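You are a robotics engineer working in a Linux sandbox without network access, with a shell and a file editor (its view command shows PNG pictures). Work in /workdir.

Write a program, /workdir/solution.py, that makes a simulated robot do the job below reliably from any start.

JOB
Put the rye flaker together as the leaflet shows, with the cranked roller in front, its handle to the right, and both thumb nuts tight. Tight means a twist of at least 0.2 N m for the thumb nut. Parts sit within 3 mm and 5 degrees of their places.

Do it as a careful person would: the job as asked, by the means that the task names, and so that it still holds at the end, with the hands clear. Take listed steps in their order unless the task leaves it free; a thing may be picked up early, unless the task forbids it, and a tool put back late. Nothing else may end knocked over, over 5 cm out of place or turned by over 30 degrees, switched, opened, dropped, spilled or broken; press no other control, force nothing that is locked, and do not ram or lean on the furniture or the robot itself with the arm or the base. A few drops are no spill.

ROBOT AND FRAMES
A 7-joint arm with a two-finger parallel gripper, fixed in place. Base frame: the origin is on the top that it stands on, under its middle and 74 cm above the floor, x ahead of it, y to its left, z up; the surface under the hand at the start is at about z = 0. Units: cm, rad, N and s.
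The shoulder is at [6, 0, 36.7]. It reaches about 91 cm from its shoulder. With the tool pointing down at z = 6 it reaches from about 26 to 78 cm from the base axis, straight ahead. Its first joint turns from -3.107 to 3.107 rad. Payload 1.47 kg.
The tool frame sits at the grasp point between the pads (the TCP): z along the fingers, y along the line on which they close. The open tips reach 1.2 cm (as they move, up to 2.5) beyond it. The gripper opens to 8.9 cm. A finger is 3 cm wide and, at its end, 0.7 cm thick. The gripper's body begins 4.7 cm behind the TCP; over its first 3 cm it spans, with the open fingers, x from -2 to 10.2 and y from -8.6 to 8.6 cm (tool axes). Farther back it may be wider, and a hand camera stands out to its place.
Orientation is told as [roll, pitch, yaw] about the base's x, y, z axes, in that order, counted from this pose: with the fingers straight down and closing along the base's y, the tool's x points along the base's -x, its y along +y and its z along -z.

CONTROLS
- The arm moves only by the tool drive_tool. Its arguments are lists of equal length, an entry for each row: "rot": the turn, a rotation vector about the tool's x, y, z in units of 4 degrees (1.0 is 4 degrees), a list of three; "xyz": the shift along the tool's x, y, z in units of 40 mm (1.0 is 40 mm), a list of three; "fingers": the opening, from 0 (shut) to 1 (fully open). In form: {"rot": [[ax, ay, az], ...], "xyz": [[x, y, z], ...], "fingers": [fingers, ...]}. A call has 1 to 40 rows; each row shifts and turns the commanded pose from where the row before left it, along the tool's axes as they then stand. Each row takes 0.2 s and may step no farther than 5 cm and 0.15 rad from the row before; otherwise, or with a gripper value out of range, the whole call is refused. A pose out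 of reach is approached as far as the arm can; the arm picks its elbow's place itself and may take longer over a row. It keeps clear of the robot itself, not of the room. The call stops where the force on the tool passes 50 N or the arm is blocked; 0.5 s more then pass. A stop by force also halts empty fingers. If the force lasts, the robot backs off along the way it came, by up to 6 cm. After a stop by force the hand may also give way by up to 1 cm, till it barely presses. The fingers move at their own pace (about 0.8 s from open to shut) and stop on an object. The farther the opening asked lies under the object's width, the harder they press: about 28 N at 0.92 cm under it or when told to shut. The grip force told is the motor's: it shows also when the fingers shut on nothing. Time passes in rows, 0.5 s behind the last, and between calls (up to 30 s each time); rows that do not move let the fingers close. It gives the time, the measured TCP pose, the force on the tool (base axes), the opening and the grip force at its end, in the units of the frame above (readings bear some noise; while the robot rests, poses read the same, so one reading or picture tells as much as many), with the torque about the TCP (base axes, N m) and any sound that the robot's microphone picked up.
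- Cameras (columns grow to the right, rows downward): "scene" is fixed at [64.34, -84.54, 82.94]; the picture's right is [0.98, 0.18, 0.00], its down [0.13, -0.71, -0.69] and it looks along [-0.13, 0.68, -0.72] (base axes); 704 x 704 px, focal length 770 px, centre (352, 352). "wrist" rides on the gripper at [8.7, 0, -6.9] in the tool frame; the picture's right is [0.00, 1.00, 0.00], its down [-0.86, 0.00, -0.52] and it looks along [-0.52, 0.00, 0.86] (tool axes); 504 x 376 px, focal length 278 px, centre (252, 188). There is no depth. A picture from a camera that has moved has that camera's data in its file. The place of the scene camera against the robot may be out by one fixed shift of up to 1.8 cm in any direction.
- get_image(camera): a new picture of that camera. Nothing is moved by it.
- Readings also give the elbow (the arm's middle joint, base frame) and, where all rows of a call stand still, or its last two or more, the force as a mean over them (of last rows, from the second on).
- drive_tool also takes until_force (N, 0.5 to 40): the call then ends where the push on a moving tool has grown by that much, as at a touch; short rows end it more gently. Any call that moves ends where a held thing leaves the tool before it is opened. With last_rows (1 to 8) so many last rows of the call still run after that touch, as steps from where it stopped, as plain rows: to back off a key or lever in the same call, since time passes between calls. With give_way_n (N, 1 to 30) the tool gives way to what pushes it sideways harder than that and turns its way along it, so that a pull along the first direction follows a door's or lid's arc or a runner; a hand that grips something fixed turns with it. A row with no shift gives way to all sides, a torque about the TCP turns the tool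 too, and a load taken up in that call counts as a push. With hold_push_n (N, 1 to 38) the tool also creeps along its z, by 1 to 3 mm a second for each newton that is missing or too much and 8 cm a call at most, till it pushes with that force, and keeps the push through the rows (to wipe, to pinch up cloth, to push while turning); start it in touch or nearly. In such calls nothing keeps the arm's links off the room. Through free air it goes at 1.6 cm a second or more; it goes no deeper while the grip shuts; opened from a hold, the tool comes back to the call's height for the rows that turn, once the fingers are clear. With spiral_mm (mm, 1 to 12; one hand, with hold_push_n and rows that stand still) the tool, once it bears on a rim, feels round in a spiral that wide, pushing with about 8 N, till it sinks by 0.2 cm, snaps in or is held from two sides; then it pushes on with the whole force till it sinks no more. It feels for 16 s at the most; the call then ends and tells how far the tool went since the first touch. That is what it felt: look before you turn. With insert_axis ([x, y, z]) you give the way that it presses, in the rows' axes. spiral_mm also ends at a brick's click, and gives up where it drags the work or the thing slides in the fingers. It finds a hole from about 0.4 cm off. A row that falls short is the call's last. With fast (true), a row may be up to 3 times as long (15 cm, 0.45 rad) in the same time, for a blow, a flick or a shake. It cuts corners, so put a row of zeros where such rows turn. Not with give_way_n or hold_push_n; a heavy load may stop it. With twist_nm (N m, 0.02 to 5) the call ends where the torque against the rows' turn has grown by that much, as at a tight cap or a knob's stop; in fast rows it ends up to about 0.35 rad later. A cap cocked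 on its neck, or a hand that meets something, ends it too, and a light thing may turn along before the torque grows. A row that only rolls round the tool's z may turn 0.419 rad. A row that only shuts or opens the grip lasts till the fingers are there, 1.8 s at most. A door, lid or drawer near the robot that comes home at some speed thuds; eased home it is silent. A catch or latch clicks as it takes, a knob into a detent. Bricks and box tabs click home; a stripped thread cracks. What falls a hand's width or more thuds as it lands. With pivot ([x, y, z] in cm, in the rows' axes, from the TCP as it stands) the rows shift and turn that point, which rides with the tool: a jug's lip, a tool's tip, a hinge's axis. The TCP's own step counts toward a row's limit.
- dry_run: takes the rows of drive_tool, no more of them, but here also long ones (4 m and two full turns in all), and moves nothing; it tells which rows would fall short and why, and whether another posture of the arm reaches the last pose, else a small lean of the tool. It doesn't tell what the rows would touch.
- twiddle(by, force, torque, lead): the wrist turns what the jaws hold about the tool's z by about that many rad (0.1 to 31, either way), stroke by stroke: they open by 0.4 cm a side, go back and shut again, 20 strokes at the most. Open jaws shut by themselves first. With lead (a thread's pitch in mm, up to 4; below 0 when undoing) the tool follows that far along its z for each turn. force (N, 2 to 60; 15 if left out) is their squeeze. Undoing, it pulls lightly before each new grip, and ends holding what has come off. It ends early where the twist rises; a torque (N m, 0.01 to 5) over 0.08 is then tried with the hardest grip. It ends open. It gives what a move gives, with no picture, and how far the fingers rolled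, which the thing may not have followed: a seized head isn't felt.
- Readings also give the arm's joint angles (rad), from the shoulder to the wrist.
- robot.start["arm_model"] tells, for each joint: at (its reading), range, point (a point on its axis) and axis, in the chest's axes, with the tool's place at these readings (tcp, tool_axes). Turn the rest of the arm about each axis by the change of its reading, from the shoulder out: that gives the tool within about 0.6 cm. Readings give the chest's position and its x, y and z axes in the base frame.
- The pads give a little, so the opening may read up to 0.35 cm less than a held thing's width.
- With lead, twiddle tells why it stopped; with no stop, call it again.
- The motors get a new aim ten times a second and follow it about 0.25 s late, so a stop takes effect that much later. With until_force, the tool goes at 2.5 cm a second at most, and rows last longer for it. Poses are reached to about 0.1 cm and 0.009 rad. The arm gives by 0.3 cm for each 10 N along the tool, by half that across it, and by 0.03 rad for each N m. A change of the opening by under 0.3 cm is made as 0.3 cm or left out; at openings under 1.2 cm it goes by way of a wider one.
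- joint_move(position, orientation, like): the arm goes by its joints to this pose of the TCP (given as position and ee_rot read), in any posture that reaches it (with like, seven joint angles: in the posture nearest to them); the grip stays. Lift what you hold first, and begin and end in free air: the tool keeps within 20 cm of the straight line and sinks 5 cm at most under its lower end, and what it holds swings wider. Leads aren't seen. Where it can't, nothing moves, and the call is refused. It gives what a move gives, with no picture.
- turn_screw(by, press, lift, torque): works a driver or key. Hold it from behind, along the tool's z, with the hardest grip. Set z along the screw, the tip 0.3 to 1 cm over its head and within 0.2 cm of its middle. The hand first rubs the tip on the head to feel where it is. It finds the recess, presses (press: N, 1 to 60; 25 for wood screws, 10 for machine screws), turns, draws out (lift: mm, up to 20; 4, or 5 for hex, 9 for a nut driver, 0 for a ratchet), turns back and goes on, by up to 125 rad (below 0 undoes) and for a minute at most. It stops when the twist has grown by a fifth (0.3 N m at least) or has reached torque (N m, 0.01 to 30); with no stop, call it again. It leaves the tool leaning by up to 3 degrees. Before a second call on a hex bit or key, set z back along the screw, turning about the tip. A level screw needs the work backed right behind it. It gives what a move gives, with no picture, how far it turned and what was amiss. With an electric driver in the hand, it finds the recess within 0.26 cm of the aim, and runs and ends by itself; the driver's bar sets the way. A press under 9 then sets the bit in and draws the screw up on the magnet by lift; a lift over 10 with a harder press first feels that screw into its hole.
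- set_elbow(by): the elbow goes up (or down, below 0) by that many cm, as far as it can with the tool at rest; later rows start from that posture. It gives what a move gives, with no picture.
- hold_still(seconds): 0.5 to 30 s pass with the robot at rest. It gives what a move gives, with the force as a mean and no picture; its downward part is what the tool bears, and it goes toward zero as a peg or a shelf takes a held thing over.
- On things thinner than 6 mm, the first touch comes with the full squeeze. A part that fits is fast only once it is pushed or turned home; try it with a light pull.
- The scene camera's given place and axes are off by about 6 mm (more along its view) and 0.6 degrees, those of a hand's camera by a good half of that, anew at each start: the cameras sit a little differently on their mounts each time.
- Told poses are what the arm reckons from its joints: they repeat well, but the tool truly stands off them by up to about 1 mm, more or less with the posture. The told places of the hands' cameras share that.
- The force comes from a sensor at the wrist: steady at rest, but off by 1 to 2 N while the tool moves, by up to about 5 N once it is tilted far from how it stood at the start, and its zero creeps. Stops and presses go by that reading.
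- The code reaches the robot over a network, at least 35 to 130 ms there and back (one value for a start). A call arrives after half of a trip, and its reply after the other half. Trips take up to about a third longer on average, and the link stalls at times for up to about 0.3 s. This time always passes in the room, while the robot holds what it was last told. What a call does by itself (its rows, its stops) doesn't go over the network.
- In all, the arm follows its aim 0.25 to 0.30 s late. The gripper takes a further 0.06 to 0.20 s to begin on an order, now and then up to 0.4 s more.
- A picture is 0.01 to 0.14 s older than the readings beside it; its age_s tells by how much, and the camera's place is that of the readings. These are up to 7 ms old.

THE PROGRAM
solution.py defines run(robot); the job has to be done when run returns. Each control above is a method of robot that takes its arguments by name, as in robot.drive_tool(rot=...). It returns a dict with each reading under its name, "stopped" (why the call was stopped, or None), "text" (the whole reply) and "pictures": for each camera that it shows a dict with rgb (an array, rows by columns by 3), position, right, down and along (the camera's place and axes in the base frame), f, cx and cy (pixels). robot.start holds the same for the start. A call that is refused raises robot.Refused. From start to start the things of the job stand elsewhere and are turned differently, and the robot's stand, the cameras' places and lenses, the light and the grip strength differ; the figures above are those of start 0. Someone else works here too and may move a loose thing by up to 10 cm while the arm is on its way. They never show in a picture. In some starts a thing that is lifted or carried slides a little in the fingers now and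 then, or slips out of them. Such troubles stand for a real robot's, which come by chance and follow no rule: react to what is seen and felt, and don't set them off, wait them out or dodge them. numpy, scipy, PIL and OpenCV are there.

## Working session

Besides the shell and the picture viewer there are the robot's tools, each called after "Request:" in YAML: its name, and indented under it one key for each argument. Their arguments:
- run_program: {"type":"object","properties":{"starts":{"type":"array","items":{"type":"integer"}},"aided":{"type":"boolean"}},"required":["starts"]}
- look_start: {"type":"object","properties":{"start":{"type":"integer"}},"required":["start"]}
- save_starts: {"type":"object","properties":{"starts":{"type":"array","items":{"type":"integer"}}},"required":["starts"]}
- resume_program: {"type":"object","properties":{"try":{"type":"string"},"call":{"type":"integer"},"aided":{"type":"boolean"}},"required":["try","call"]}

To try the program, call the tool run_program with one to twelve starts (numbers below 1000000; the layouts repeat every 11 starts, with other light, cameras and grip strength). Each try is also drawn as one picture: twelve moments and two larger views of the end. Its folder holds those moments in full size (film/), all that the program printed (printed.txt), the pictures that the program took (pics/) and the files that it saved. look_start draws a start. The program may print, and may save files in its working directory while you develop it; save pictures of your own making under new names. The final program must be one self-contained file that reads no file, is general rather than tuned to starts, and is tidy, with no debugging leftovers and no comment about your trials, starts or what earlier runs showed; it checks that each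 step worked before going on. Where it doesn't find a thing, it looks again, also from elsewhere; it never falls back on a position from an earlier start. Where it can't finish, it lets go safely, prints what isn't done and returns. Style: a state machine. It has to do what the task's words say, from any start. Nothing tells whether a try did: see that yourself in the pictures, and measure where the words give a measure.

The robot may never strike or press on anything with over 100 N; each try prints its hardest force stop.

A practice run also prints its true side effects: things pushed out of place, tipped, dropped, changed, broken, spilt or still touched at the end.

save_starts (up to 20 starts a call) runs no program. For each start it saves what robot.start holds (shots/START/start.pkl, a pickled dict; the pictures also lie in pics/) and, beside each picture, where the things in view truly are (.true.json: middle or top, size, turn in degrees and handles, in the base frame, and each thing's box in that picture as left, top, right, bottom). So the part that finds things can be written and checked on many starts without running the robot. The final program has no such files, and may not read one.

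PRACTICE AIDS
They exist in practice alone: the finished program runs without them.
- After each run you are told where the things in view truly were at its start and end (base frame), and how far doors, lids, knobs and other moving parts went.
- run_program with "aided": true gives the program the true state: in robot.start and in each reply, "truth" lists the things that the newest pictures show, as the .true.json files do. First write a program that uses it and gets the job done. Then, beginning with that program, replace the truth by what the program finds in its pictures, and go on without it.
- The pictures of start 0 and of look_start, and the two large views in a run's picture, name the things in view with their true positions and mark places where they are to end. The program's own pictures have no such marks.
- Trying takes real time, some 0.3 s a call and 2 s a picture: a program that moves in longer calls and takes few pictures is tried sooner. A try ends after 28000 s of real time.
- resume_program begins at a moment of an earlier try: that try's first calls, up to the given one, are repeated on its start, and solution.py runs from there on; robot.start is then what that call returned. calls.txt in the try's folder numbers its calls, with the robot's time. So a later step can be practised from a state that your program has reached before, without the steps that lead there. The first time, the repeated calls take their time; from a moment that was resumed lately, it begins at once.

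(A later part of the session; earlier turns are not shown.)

View /workdir/w/b.png

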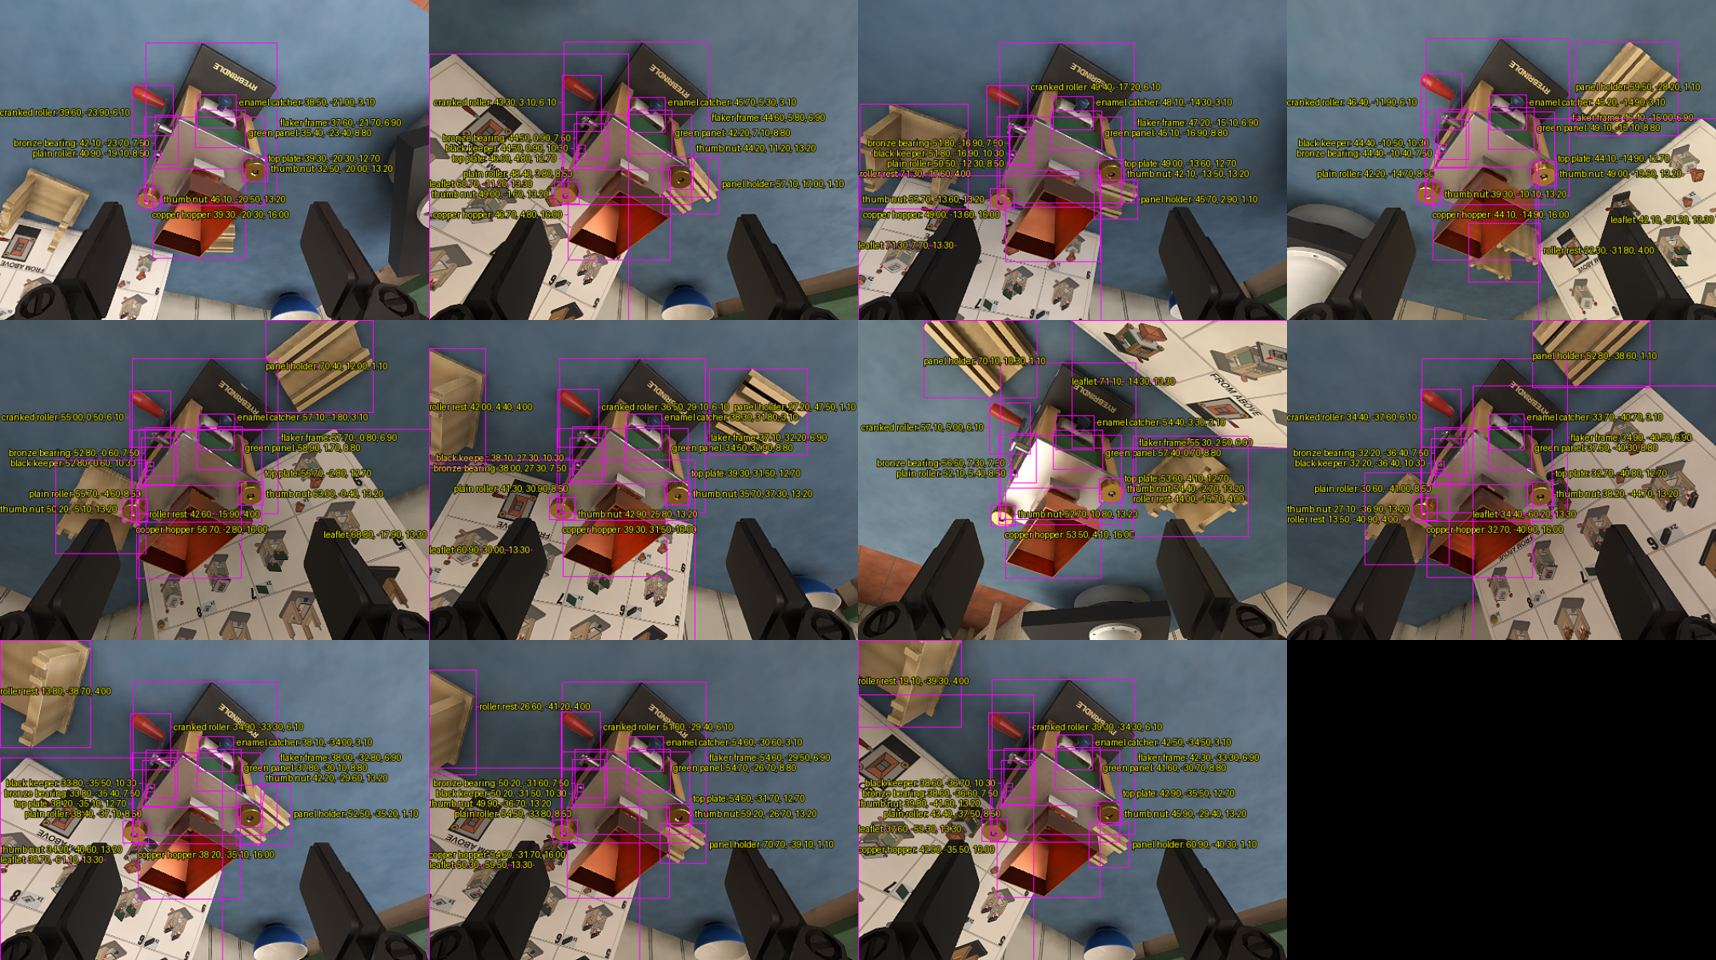

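View /workdir/w/a.png

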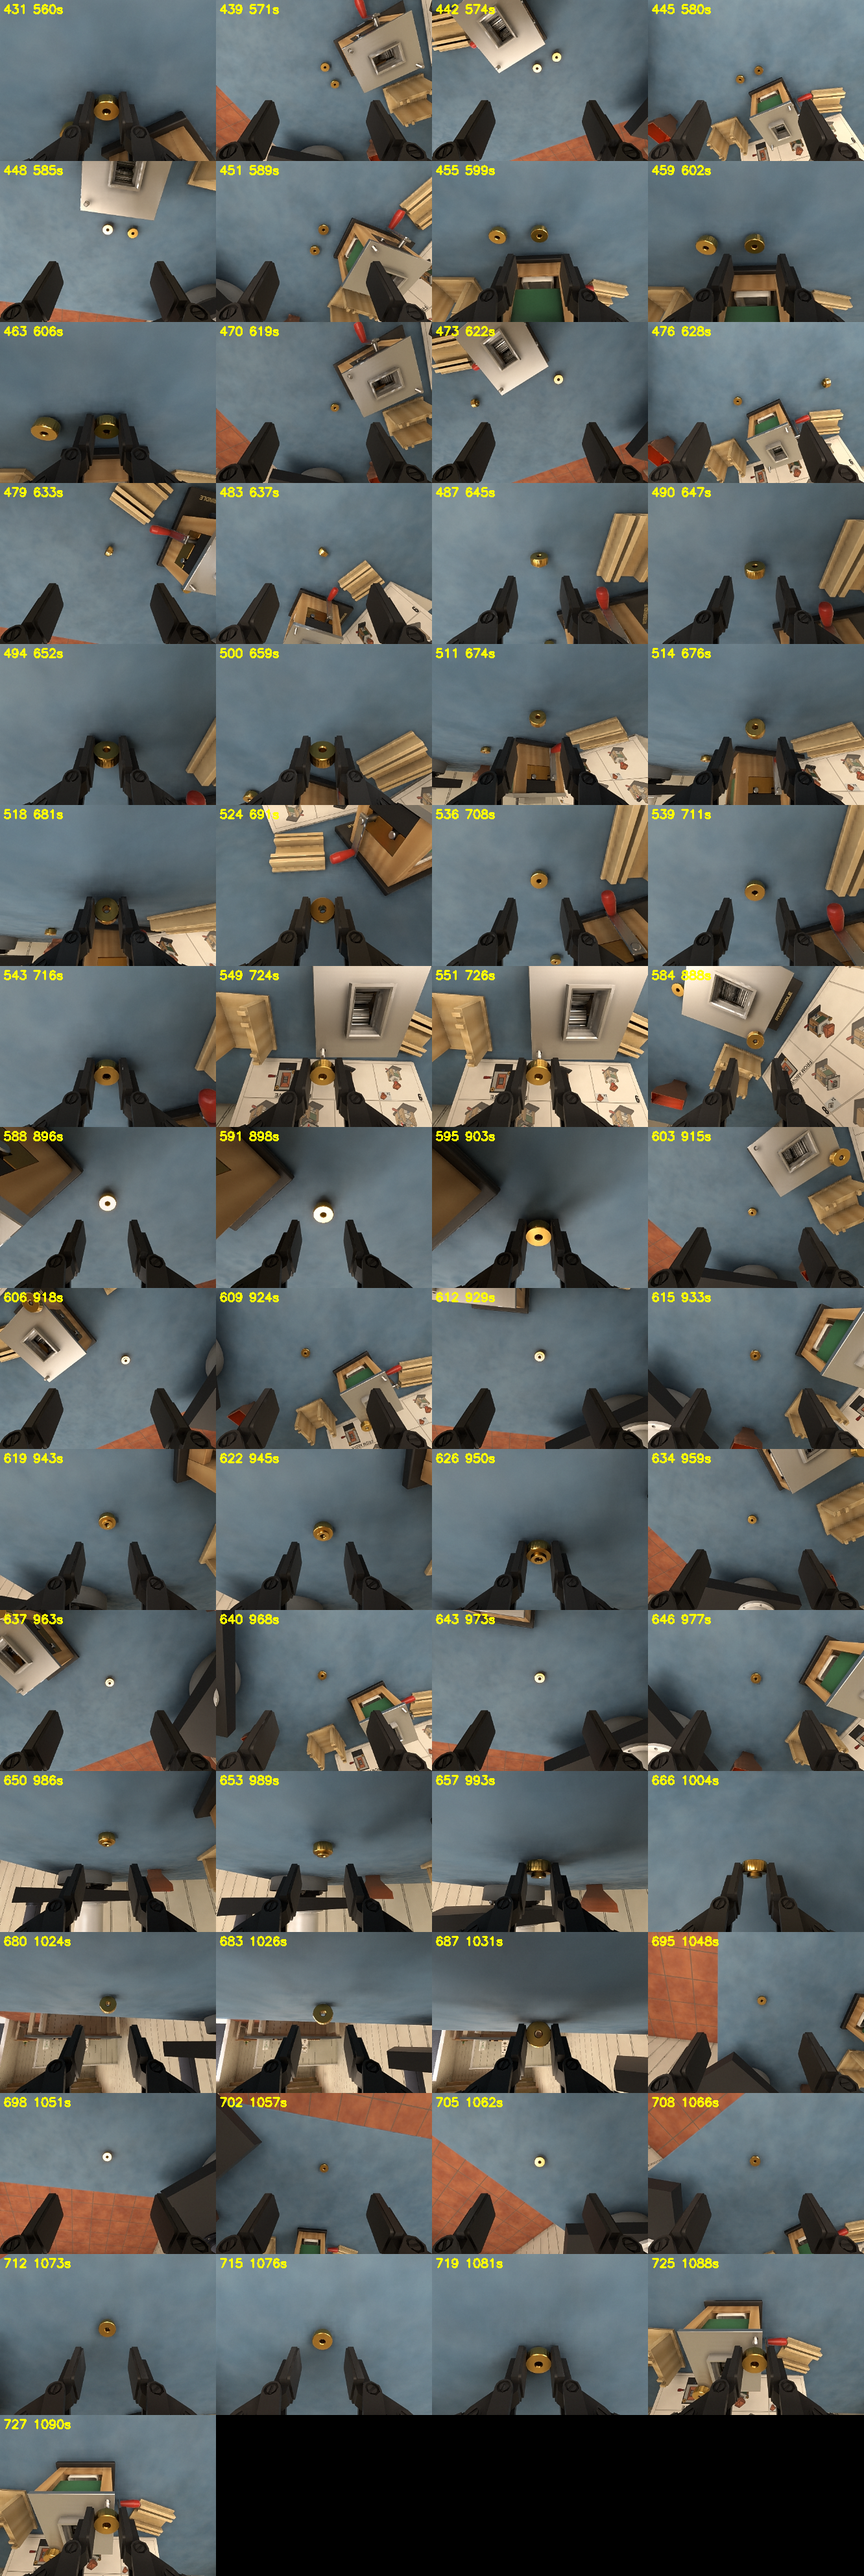

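```bash
cd /workdir && cmp solution.py w/clean67.py && echo same && wc -l solution.py && python3 -m py_compile solution.py && echo compiles && grep -nE "open\(|truth|pickle|np\.load|imread|imwrite|np\.save|DEBUG|debug" solution.py | head; grep -niE "#.*(start [0-9]|run [0-9]|trial|earlier run)" solution.py | head; sed -n 1,40p solution.py
```

```text
same
2755 solution.py
compiles
"""Put the rye flaker together as its leaflet shows.

Lengths are in cm, angles in rad, forces in N. A pose is a 4 x 4 matrix in the base frame.
The parts are found by their colours and measured by fitting their edges in the hand camera's
pictures. A state machine (class Job) takes them through the leaflet's steps.
"""
import collections
import contextlib
import copy
import functools
import heapq
import itertools

import cv2
import numpy as np
from scipy import ndimage
from scipy.spatial import ConvexHull
from scipy.spatial.transform import Rotation

PI = np.pi
UP = np.array([0.0, 0.0, 1.0])


# ---------------------------------------------------------------- poses and shapes

def pose(at=(0, 0, 0), turn=None):
    T = np.eye(4)
    T[:3, 3] = at
    if turn is not None:
        T[:3, :3] = turn
    return T


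def turned(vector):
    """The rotation matrix of a rotation vector."""
    return cv2.Rodrigues(np.asarray(vector, float))[0]


def turn_vector(R):
    return Rotation.from_matrix(R).as_rotvec()
```

Request:
run_program:
  starts: [163,164,165,166,167,168,169,170,171,172,173]

```text
start 163: the program ran to its end; ended at 996 s after 515 calls; force stops 0; side effects: none; picture: runs/068_start163/film.png
truly, at the start (base frame, cm): flaker frame middle [37.6, -21.7, 6.9], turned -51.0 degrees; enamel catcher middle [38.2, 18.5, 1.7], turned -133.0 degrees; bronze bearing middle [29.1, -7.9, 1.5], turned 27.0 degrees; black keeper middle [22.3, 10.6, 1.3], turned 50.0 degrees; green panel middle [48.0, 4.9, 3.3], turned -22.0 degrees; bronze bearing middle [51.6, 22.8, 1.5], turned 13.0 degrees; black keeper middle [41.9, -4.5, 1.3], turned -155.0 degrees; green panel middle [50.1, 10.0, 3.3], turned -22.0 degrees; cranked roller middle [73.1, -21.3, 5.4], turned -57.0 degrees; plain roller middle [77.9, -14.6, 7.8], turned -57.0 degrees; top plate middle [56.5, -43.1, 1.1], turned 132.0 degrees; copper hopper middle [73.1, -47.3, 3.6], turned -15.0 degrees; thumb nut middle [61.7, -33.6, 0.8], turned 161.0 degrees; thumb nut middle [50.0, -26.7, 0.8], turned -28.0 degrees; roller rest middle [74.6, -16.7, 4.0], turned -57.0 degrees
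truly, at the end (base frame, cm): flaker frame middle [37.5, -21.7, 6.9], turned -51.0 degrees; enamel catcher middle [38.5, -20.9, 3.1], turned -51.0 degrees; bronze bearing middle [42.1, -23.7, 7.5], turned -51.0 degrees; black keeper middle [42.1, -23.6, 10.3], turned -51.0 degrees; green panel middle [35.4, -23.4, 8.8], turned 129.0 degrees; cranked roller middle [39.6, -23.9, 6.1], turned -51.0 degrees; plain roller middle [40.9, -19.0, 8.5], turned 129.0 degrees; top plate middle [39.3, -20.2, 12.7], turned -51.0 degrees; copper hopper middle [39.3, -20.2, 16.0], turned 129.0 degrees; thumb nut middle [32.5, -20.0, 13.2], turned 84.0 degrees; thumb nut middle [46.1, -20.5, 13.2], turned -108.0 degrees
the flaker is together

start 164: the program ran to its end; ended at 962 s after 497 calls; force stops 0; side effects: none; picture: runs/068_start164/film.png
truly, at the start (base frame, cm): flaker frame middle [44.6, 5.8, 6.9], turned -118.0 degrees; enamel catcher middle [77.0, 31.1, 1.7], turned 106.0 degrees; bronze bearing middle [65.3, 32.1, 1.5], turned 138.0 degrees; black keeper middle [53.6, 28.5, 1.3], turned -59.0 degrees; green panel middle [55.0, 18.9, 3.3], turned -133.0 degrees; bronze bearing middle [45.6, 30.4, 1.5], turned 84.0 degrees; black keeper middle [37.9, 41.9, 1.3], turned -6.0 degrees; green panel middle [59.1, 15.1, 3.3], turned -133.0 degrees; cranked roller middle [20.0, -6.4, 5.4], turned -158.0 degrees; plain roller middle [25.6, -12.4, 7.8], turned -158.0 degrees; top plate middle [32.2, 24.2, 1.1], turned 171.0 degrees; copper hopper middle [12.6, -28.3, 3.6], turned 121.0 degrees; thumb nut middle [26.9, 10.3, 0.8], turned -169.0 degrees; thumb nut middle [34.1, -2.8, 0.8], turned -95.0 degrees; leaflet middle [60.7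, -11.2, 13.3], turned -135.0 degrees; roller rest middle [24.2, -8.8, 4.0], turned -158.0 degrees
truly, at the end (base frame, cm): flaker frame middle [44.6, 5.8, 6.9], turned -118.0 degrees; enamel catcher middle [45.7, 5.3, 3.1], turned -118.0 degrees; bronze bearing middle [44.5, 0.9, 7.5], turned 62.0 degrees; green panel middle [42.2, 7.1, 8.8], turned 62.0 degrees; bronze bearing middle [48.7, 8.6, 7.5], turned -118.0 degrees; black keeper middle [48.7, 8.6, 10.3], turned 62.0 degrees; cranked roller middle [43.4, 3.1, 6.1], turned -118.0 degrees; plain roller middle [48.4, 3.8, 8.5], turned 62.0 degrees; top plate middle [46.6, 4.8, 12.7], turned -119.0 degrees; copper hopper middle [46.6, 4.8, 16.0], turned -118.0 degrees; thumb nut middle [49.0, -1.6, 13.2], turned 43.0 degrees; thumb nut middle [44.2, 11.1, 13.2], turned 109.0 degrees; leaflet middle [60.7, -11.2, 13.3], turned -135.0 degrees; roller rest middle [24.2, -8.8, 4.0], turned -158.0 degrees; panel holder middle [57.0, 17.0, 1.1], turned -133.0 degrees
the flaker is together

start 165: the program ran to its end; ended at 1160 s after 613 calls; force stops 0; side effects: none; picture: runs/068_start165/film.png
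truly, at the start (base frame, cm): flaker frame middle [47.2, -15.1, 6.9], turned -49.0 degrees; enamel catcher middle [20.9, -5.9, 1.7], turned -131.0 degrees; bronze bearing middle [38.3, -6.5, 1.5], turned 151.0 degrees; black keeper middle [36.5, 22.7, 1.3], turned -60.0 degrees; green panel middle [43.8, 0.8, 3.3], turned -43.0 degrees; bronze bearing middle [55.8, 4.8, 1.5], turned 35.0 degrees; black keeper middle [46.9, 12.9, 1.3], turned -124.0 degrees; green panel middle [47.6, 4.9, 3.3], turned -43.0 degrees; cranked roller middle [70.9, -22.4, 5.4], turned -43.0 degrees; plain roller middle [74.0, -14.8, 7.8], turned -43.0 degrees; top plate middle [61.9, -38.9, 1.1], turned 44.0 degrees; copper hopper middle [76.5, -44.4, 3.6], turned -41.0 degrees; thumb nut middle [50.2, -29.2, 0.8], turned -90.0 degrees; thumb nut middle [60.1, -24.7, 0.8], turned -52.0 degrees; panel holder middle [45.7, 2.9, 1.1], turned -43.0 degrees; leaflet middle [71.3, 7.7, 13.3], turned -45.0 degrees
truly, at the end (base frame, cm): flaker frame middle [47.2, -15.1, 6.9], turned -49.0 degrees; enamel catcher middle [48.1, -14.3, 3.1], turned -49.0 degrees; bronze bearing middle [51.8, -16.9, 7.5], turned -49.0 degrees; black keeper middle [51.9, -16.9, 10.3], turned 131.0 degrees; green panel middle [45.1, -16.8, 8.8], turned -49.0 degrees; cranked roller middle [49.4, -17.3, 6.1], turned -49.0 degrees; plain roller middle [50.5, -12.3, 8.5], turned 131.0 degrees; top plate middle [48.9, -13.6, 12.7], turned -49.0 degrees; copper hopper middle [48.9, -13.6, 16.0], turned 131.0 degrees; thumb nut middle [42.1, -13.6, 13.2], turned -165.0 degrees; thumb nut middle [55.7, -13.6, 13.2], turned -99.0 degrees; panel holder middle [45.6, 2.8, 1.1], turned -43.0 degrees; roller rest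 middle [71.3, -17.6, 4.0], turned -43.0 degrees; leaflet middle [71.3, 7.7, 13.3], turned -45.0 degrees
trouble: the catcher has left the fingers
trouble: the nut has left the fingers
the flaker is together

start 166: the program ran to its end; ended at 1143 s after 615 calls; force stops 0; side effects: none; picture: runs/068_start166/film.png
truly, at the start (base frame, cm): flaker frame middle [46.4, -15.0, 6.9], turned 87.0 degrees; enamel catcher middle [81.6, -23.9, 1.7], turned 49.0 degrees; bronze bearing middle [64.4, -5.8, 1.5], turned -8.0 degrees; black keeper middle [52.9, -37.6, 1.3], turned -85.0 degrees; green panel middle [59.4, -25.5, 3.3], turned -180.0 degrees; bronze bearing middle [74.1, -7.5, 1.5], turned 2.0 degrees; black keeper middle [49.6, -1.4, 1.3], turned 121.0 degrees; green panel middle [59.5, -31.0, 3.3], turned -180.0 degrees; cranked roller middle [19.8, -27.6, 5.4], turned 173.0 degrees; plain roller middle [21.8, -35.6, 7.8], turned 173.0 degrees; top plate middle [23.7, -5.8, 1.1], turned -55.0 degrees; copper hopper middle [1.8, -25.0, 3.6], turned -24.0 degrees; thumb nut middle [40.6, -31.0, 0.8], turned 97.0 degrees; thumb nut middle [31.0, -17.6, 0.8], turned -21.0 degrees; roller rest middle [22.3, -31.8, 4.0], turned 173.0 degrees; leaflet middle [42.1, -51.2, 13.3], turned 180.0 degrees
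truly, at the end (base frame, cm): flaker frame middle [46.4, -15.0, 6.9], turned 87.0 degrees; enamel catcher middle [45.2, -15.0, 3.1], turned 86.0 degrees; black keeper middle [44.4, -10.5, 10.3], turned -94.0 degrees; green panel middle [49.1, -15.1, 8.8], turned 87.0 degrees; bronze bearing middle [44.4, -10.5, 7.5], turned 87.0 degrees; cranked roller middle [46.4, -12.0, 6.1], turned 87.0 degrees; plain roller middle [42.1, -14.7, 8.5], turned -93.0 degrees; top plate middle [44.2, -14.9, 12.7], turned -93.0 degrees; copper hopper middle [44.2, -14.9, 16.0], turned -94.0 degrees; thumb nut middle [48.9, -19.7, 13.2], turned -138.0 degrees; thumb nut middle [39.3, -10.1, 13.2], turned 56.0 degrees; panel holder middle [59.5, -28.2, 1.1], turned -180.0 degrees; roller rest middle [22.3, -31.8, 4.0], turned 173.0 degrees; leaflet middle [42.7, -51.5, 13.3], turned -180.0 degrees
trouble: the catcher has left the fingers
trouble: the cranked roller has left the fingers
trouble: the nut has left the fingers
trouble: the nut has left the fingers
the flaker is together

start 167: the program ran to its end; ended at 887 s after 462 calls; force stops 0; side effects: none; picture: runs/068_start167/film.png
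truly, at the start (base frame, cm): flaker frame middle [57.7, -0.8, 6.9], turned 152.0 degrees; enamel catcher middle [45.9, 11.7, 1.7], turned 145.0 degrees; bronze bearing middle [34.3, 25.3, 1.5], turned 140.0 degrees; black keeper middle [57.1, 34.6, 1.3], turned -134.0 degrees; green panel middle [68.3, 13.8, 3.3], turned -133.0 degrees; bronze bearing middle [48.1, 26.9, 1.5], turned -97.0 degrees; black keeper middle [56.7, 47.6, 1.3], turned 97.0 degrees; green panel middle [72.4, 10.1, 3.3], turned -133.0 degrees; cranked roller middle [37.9, -17.0, 5.4], turned -116.0 degrees; plain roller middle [46.1, -17.7, 7.8], turned -116.0 degrees; top plate middle [23.5, -1.3, 1.1], turned -20.0 degrees; copper hopper middle [24.2, -29.1, 3.6], turned -66.0 degrees; thumb nut middle [31.8, 7.7, 0.8], turned -101.0 degrees; thumb nut middle [38.2, -3.6, 0.8], turned -164.0 degrees; roller rest middle [42.6, -16.0, 4.0], turned -116.0 degrees; leaflet middle [68.8, -17.9, 13.3], turned -135.0 degrees
truly, at the end (base frame, cm): flaker frame middle [57.7, -0.8, 6.9], turned 152.0 degrees; enamel catcher middle [57.1, -1.8, 3.1], turned 152.0 degrees; bronze bearing middle [52.8, -0.6, 7.5], turned 152.0 degrees; green panel middle [59.0, 1.7, 8.8], turned 152.0 degrees; black keeper middle [52.8, -0.6, 10.3], turned 152.0 degrees; cranked roller middle [54.9, 0.5, 6.1], turned 152.0 degrees; plain roller middle [55.7, -4.5, 8.5], turned -29.0 degrees; top plate middle [56.7, -2.8, 12.7], turned -29.0 degrees; copper hopper middle [56.7, -2.8, 16.0], turned -29.0 degrees; thumb nut middle [50.3, -5.1, 13.2], turned 73.0 degrees; thumb nut middle [63.0, -0.4, 13.2], turned -37.0 degrees; panel holder middle [70.4, 11.9, 1.1], turned -133.0 degrees; leaflet middle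 [68.8, -17.9, 13.3], turned -135.0 degrees; roller rest middle [42.6, -15.9, 4.0], turned -116.0 degrees
the flaker is together

start 168: the program ran to its end; ended at 930 s after 478 calls; force stops 0; side effects: none; picture: runs/068_start168/film.png
truly, at the start (base frame, cm): flaker frame middle [37.1, 32.2, 6.9], turned -106.0 degrees; enamel catcher middle [47.4, 64.5, 1.7], turned -14.0 degrees; bronze bearing middle [43.2, 17.4, 1.5], turned 72.0 degrees; black keeper middle [37.5, 71.9, 1.3], turned -21.0 degrees; green panel middle [24.4, 47.8, 3.3], turned -95.0 degrees; bronze bearing middle [18.6, 34.4, 1.5], turned 12.0 degrees; black keeper middle [18.8, 63.3, 1.3], turned 142.0 degrees; green panel middle [29.9, 47.2, 3.3], turned -95.0 degrees; cranked roller middle [37.9, 1.9, 5.4], turned -96.0 degrees; plain roller middle [45.8, 4.0, 7.8], turned -96.0 degrees; top plate middle [23.5, 4.8, 1.1], turned -16.0 degrees; copper hopper middle [25.0, -10.9, 3.6], turned -97.0 degrees; thumb nut middle [9.3, 31.0, 0.8], turned 142.0 degrees; thumb nut middle [28.2, 19.5, 0.8], turned 123.0 degrees; roller rest middle [42.0, 4.4, 4.0], turned -96.0 degrees; leaflet middle [60.9, 30.0, 13.3], turned -90.0 degrees
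truly, at the end (base frame, cm): flaker frame middle [37.1, 32.2, 6.9], turned -106.0 degrees; enamel catcher middle [38.3, 31.8, 3.1], turned -106.0 degrees; bronze bearing middle [40.5, 35.8, 7.5], turned -106.0 degrees; black keeper middle [38.1, 27.3, 10.3], turned 74.0 degrees; green panel middle [34.5, 33.0, 8.8], turned -106.0 degrees; bronze bearing middle [38.1, 27.3, 7.5], turned -106.0 degrees; black keeper middle [40.5, 35.7, 10.3], turned -106.0 degrees; cranked roller middle [36.5, 29.2, 6.1], turned -106.0 degrees; plain roller middle [41.3, 31.0, 8.5], turned -106.0 degrees; top plate middle [39.3, 31.5, 12.7], turned 74.0 degrees; copper hopper middle [39.3, 31.5, 16.0], turned 74.0 degrees; thumb nut middle [35.7, 37.3, 13.2], turned 24.0 degrees; thumb nut middle [42.9, 25.8, 13.2], turned 21.0 degrees; panel holder middle [27.0, 47.5, 1.1], turned -94.0 degrees; leaflet middle [60.9, 30.0, 13.3], turned -90.0 degrees; roller rest middle [42.0, 4.4, 4.0], turned -96.0 degrees
trouble: the bearing is no longer before the fingers
the flaker is together

start 169: the program ran to its end; ended at 1007 s after 531 calls; force stops 0; side effects: none; picture: runs/068_start169/film.png
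truly, at the start (base frame, cm): flaker frame middle [55.2, 2.5, 6.9], turned 49.0 degrees; enamel catcher middle [80.1, 26.3, 1.7], turned -92.0 degrees; bronze bearing middle [47.7, 30.2, 1.5], turned -154.0 degrees; black keeper middle [41.8, 25.4, 1.3], turned -161.0 degrees; green panel middle [68.9, 12.7, 3.3], turned -153.0 degrees; bronze bearing middle [58.4, 24.3, 1.5], turned 76.0 degrees; black keeper middle [73.6, 39.8, 1.3], turned -129.0 degrees; green panel middle [71.4, 7.8, 3.3], turned -153.0 degrees; cranked roller middle [39.2, -15.2, 5.4], turned -135.0 degrees; plain roller middle [46.7, -18.5, 7.8], turned -135.0 degrees; top plate middle [25.4, 10.9, 1.1], turned 124.0 degrees; copper hopper middle [20.7, -17.5, 3.6], turned -134.0 degrees; thumb nut middle [43.4, 12.1, 0.8], turned -109.0 degrees; thumb nut middle [40.4, 8.1, 0.8], turned 162.0 degrees; roller rest middle [44.0, -15.8, 4.0], turned -135.0 degrees; leaflet middle [71.1, -14.3, 13.3], turned -133.0 degrees
truly, at the end (base frame, cm): flaker frame middle [55.3, 2.5, 6.9], turned 48.0 degrees; enamel catcher middle [54.4, 3.3, 3.1], turned 48.0 degrees; green panel middle [57.3, 0.7, 8.8], turned 48.0 degrees; bronze bearing middle [56.5, 7.3, 7.5], turned 48.0 degrees; black keeper middle [56.5, 7.3, 10.3], turned -131.0 degrees; green panel middle [49.8, 7.4, 8.8], turned 48.0 degrees; cranked roller middle [57.2, 4.9, 6.1], turned 48.0 degrees; plain roller middle [52.1, 5.4, 8.5], turned -132.0 degrees; top plate middle [53.6, 4.1, 12.7], turned 48.0 degrees; copper hopper middle [53.6, 4.1, 16.0], turned -132.0 degrees; thumb nut middle [54.4, -2.7, 13.2], turned -99.0 degrees; thumb nut middle [52.7, 10.8, 13.2], turned -111.0 degrees; leaflet middle [71.1, -14.3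, 13.3], turned -133.0 degrees; panel holder middle [70.1, 10.2, 1.1], turned -153.0 degrees; roller rest middle [43.9, -15.6, 4.0], turned -136.0 degrees
trouble: the nut is no longer before the fingers
the flaker is together

start 170: the program ran to its end; ended at 1043 s after 581 calls; force stops 0; side effects: none; picture: runs/068_start170/film.png
truly, at the start (base frame, cm): flaker frame middle [34.9, -40.6, 6.9], turned 97.0 degrees; enamel catcher middle [65.9, -51.8, 1.7], turned 65.0 degrees; bronze bearing middle [66.7, -22.0, 1.5], turned -123.0 degrees; black keeper middle [59.9, -27.8, 1.3], turned 90.0 degrees; green panel middle [52.7, -35.9, 3.3], turned -179.0 degrees; bronze bearing middle [72.9, -31.6, 1.5], turned -6.0 degrees; black keeper middle [42.4, -9.3, 1.3], turned 65.0 degrees; green panel middle [52.9, -41.4, 3.3], turned -179.0 degrees; cranked roller middle [10.5, -37.2, 5.4], turned 179.0 degrees; plain roller middle [13.4, -44.9, 7.8], turned 179.0 degrees; top plate middle [9.7, -23.8, 1.1], turned -105.0 degrees; copper hopper middle [0.0, -46.0, 3.6], turned -81.0 degrees; thumb nut middle [29.6, -26.9, 0.8], turned -2.0 degrees; thumb nut middle [34.5, -28.7, 0.8], turned 173.0 degrees
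truly, at the end (base frame, cm): flaker frame middle [34.9, -40.6, 6.9], turned 97.0 degrees; enamel catcher middle [33.7, -40.7, 3.1], turned 97.0 degrees; black keeper middle [32.1, -36.5, 10.3], turned 97.0 degrees; green panel middle [37.6, -40.2, 8.8], turned -84.0 degrees; bronze bearing middle [32.1, -36.4, 7.5], turned -83.0 degrees; cranked roller middle [34.3, -37.5, 6.1], turned 97.0 degrees; plain roller middle [30.6, -41.0, 8.5], turned 97.0 degrees; top plate middle [32.6, -40.9, 12.7], turned -84.0 degrees; copper hopper middle [32.6, -40.9, 16.0], turned -84.0 degrees; thumb nut middle [27.0, -36.9, 13.2], turned 50.0 degrees; thumb nut middle [38.2, -44.7, 13.2], turned -128.0 degrees; panel holder middle [52.9, -38.7, 1.1], turned 180.0 degrees; leaflet middle [34.4, -60.2, 13.3], turned -178.0 degrees; roller rest middle [13.4, -41.0, 4.0], turned 179.0 degrees
the flaker is together

start 171: the program ran to its end; ended at 957 s after 483 calls; force stops 0; side effects: none; picture: runs/068_start171/film.png
truly, at the start (base frame, cm): flaker frame middle [38.0, -32.8, 6.9], turned -175.0 degrees; enamel catcher middle [70.1, -37.6, 1.7], turned 58.0 degrees; bronze bearing middle [33.1, -16.2, 1.5], turned -1.0 degrees; black keeper middle [32.0, -7.0, 1.3], turned 139.0 degrees; green panel middle [52.5, -32.6, 3.3], turned 180.0 degrees; bronze bearing middle [72.4, -25.7, 1.5], turned -123.0 degrees; black keeper middle [33.2, -47.5, 1.3], turned 114.0 degrees; green panel middle [52.5, -38.1, 3.3], turned 180.0 degrees; cranked roller middle [10.2, -35.6, 5.4], turned -170.0 degrees; plain roller middle [14.5, -42.7, 7.8], turned -170.0 degrees; top plate middle [14.1, -19.4, 1.1], turned 33.0 degrees; copper hopper middle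 [-3.8, -35.6, 3.6], turned -178.0 degrees; thumb nut middle [28.1, -19.0, 0.8], turned 79.0 degrees; thumb nut middle [24.8, -31.6, 0.8], turned -77.0 degrees; roller rest middle [13.8, -38.9, 4.0], turned -170.0 degrees
truly, at the end (base frame, cm): flaker frame middle [38.0, -32.8, 6.9], turned -175.0 degrees; enamel catcher middle [38.0, -34.0, 3.1], turned -175.0 degrees; bronze bearing middle [42.5, -34.7, 7.5], turned -175.0 degrees; black keeper middle [33.8, -35.5, 10.3], turned -174.0 degrees; green panel middle [37.8, -30.1, 8.8], turned -174.0 degrees; bronze bearing middle [33.8, -35.5, 7.5], turned 6.0 degrees; black keeper middle [42.5, -34.7, 10.3], turned -174.0 degrees; cranked roller middle [35.1, -33.4, 6.1], turned -175.0 degrees; plain roller middle [38.4, -37.1, 8.5], turned 6.0 degrees; top plate middle [38.1, -35.2, 12.7], turned -175.0 degrees; copper hopper middle [38.1, -35.2, 16.0], turned 6.0 degrees; thumb nut middle [34.2, -40.6, 13.2], turned -119.0 degrees; thumb nut middle [42.2, -29.6, 13.2], turned 100.0 degrees; roller rest middle [13.8, -38.8, 4.0], turned -170.0 degrees; panel holder middle [52.4, -35.3, 1.1], turned -180.0 degrees; leaflet middle [38.7, -61.1, 13.3], turned -180.0 degrees
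the flaker is together

start 172: the program ran to its end; ended at 1079 s after 551 calls; force stops 0; side effects: none; picture: runs/068_start172/film.png
truly, at the start (base frame, cm): flaker frame middle [54.6, -29.5, 6.9], turned 178.0 degrees; enamel catcher middle [76.0, -28.8, 1.7], turned 100.0 degrees; bronze bearing middle [38.6, -35.7, 1.5], turned -168.0 degrees; black keeper middle [46.7, -44.8, 1.3], turned -65.0 degrees; green panel middle [70.9, -36.3, 3.3], turned 176.0 degrees; bronze bearing middle [67.4, -16.8, 1.5], turned -99.0 degrees; black keeper middle [76.4, -10.6, 1.3], turned -117.0 degrees; green panel middle [70.6, -41.8, 3.3], turned 176.0 degrees; cranked roller middle [23.6, -37.5, 5.4], turned -180.0 degrees; plain roller middle [26.7, -45.2, 7.8], turned -180.0 degrees; top plate middle [25.6, -25.7, 1.1], turned -74.0 degrees; copper hopper middle [5.7, -41.8, 3.6], turned -66.0 degrees; thumb nut middle [45.8, -15.9, 0.8], turned 180.0 degrees; thumb nut middle [44.4, -30.4, 0.8], turned -50.0 degrees; roller rest middle [26.6, -41.3, 4.0], turned -180.0 degrees
truly, at the end (base frame, cm): flaker frame middle [54.6, -29.4, 6.9], turned 178.0 degrees; enamel catcher middle [54.5, -30.7, 3.1], turned 178.0 degrees; bronze bearing middle [50.2, -31.6, 7.5], turned -2.0 degrees; black keeper middle [59.0, -31.9, 10.3], turned -2.0 degrees; green panel middle [54.7, -26.7, 8.8], turned 178.0 degrees; bronze bearing middle [59.0, -31.8, 7.5], turned -2.0 degrees; black keeper middle [50.2, -31.6, 10.3], turned -2.0 degrees; cranked roller middle [51.6, -29.6, 6.1], turned 178.0 degrees; plain roller middle [54.5, -33.7, 8.5], turned -2.0 degrees; top plate middle [54.6, -31.7, 12.7], turned -2.0 degrees; copper hopper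 middle [54.6, -31.7, 16.0], turned -2.0 degrees; thumb nut middle [59.2, -26.7, 13.2], turned -24.0 degrees; thumb nut middle [49.9, -36.7, 13.2], turned 158.0 degrees; panel holder middle [70.7, -39.0, 1.1], turned 176.0 degrees; roller rest middle [26.6, -41.2, 4.0], turned -180.0 degrees; leaflet middle [50.3, -59.5, 13.3], turned 179.0 degrees
trouble: the keeper has left the fingers
the flaker is together

start 173: the program ran to its end; ended at 1008 s after 504 calls; force stops 0; side effects: none; picture: runs/068_start173/film.png
truly, at the start (base frame, cm): flaker frame middle [42.3, -33.3, 6.9], turned -165.0 degrees; enamel catcher middle [75.0, -45.5, 1.7], turned 161.0 degrees; bronze bearing middle [50.7, -12.0, 1.5], turned -128.0 degrees; black keeper middle [67.0, -30.2, 1.3], turned 125.0 degrees; green panel middle [60.4, -37.7, 3.3], turned -169.0 degrees; bronze bearing middle [61.6, -22.8, 1.5], turned -59.0 degrees; black keeper middle [56.0, -1.6, 1.3], turned 78.0 degrees; green panel middle [61.4, -43.1, 3.3], turned -169.0 degrees; cranked roller middle [15.2, -36.7, 5.4], turned -164.0 degrees; plain roller middle [20.2, -43.3, 7.8], turned -164.0 degrees; top plate middle [16.4, -17.3, 1.1], turned -108.0 degrees; copper hopper middle [-2.3, -36.4, 3.6], turned -50.0 degrees; thumb nut middle [24.5, -28.5, 0.8], turned 173.0 degrees; thumb nut middle [30.0, -37.9, 0.8], turned -158.0 degrees
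truly, at the end (base frame, cm): flaker frame middle [42.3, -33.3, 6.9], turned -165.0 degrees; enamel catcher middle [42.6, -34.5, 3.1], turned -165.0 degrees; bronze bearing middle [47.1, -34.4, 7.5], turned 15.0 degrees; black keeper middle [38.5, -36.6, 10.3], turned -165.0 degrees; green panel middle [41.6, -30.6, 8.8], turned 15.0 degrees; bronze bearing middle [38.5, -36.6, 7.5], turned 15.0 degrees; black keeper middle [47.1, -34.4, 10.3], turned -165.0 degrees; cranked roller middle [39.3, -34.3, 6.1], turned -165.0 degrees; plain roller middle [43.4, -37.5, 8.5], turned 14.0 degrees; top plate middle [42.8, -35.5, 12.7], turned 14.0 degrees; copper hopper middle [42.8, -35.4, 16.0], turned 14.0 degrees; thumb nut middle [39.7, -41.6, 13.2], turned -4.0 degrees; thumb nut middle [45.9, -29.4, 13.2], turned 14.0 degrees; roller rest middle [19.1, -39.5, 4.0], turned -164.0 degrees; leaflet middle [37.6, -59.3, 13.3], turned 178.0 degrees; panel holder middle [60.9, -40.4, 1.1], turned -169.0 degrees
the flaker is together
```

```bash
cd /workdir && ls -t w | head -30 && ls runs/068_start163 && ls runs/068_start163/pics | tail -6 && ls runs/068_start163/film && cat runs/068_start163/printed.txt | tail -5
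```

```text
a.png
b.png
t118.py
clean67.py
e5.py
shim3.py
e4.py
t117.py
o1.txt
o2.txt
e3.py
t116.py
t115.py
e2.py
t114.py
o146.txt
t113.py
o144.txt
o141.txt
o148.txt
o149.txt
o143.txt
o151.txt
o145.txt
o150.txt
o147.txt
o142.txt
e1.py
t112.py
t111.py
calls.txt
film
film.png
pics
printed.txt
solution.py
558_wrist.json
558_wrist.png
561_wrist.json
561_wrist.png
564_wrist.json
564_wrist.png
00_0s.png
01_23s.png
02_65s.png
03_109s.png
04_142s.png
05_198s.png
06_247s.png
07_343s.png
08_424s.png
09_584s.png
10_914s.png
11_996s.png
the flaker is together
```

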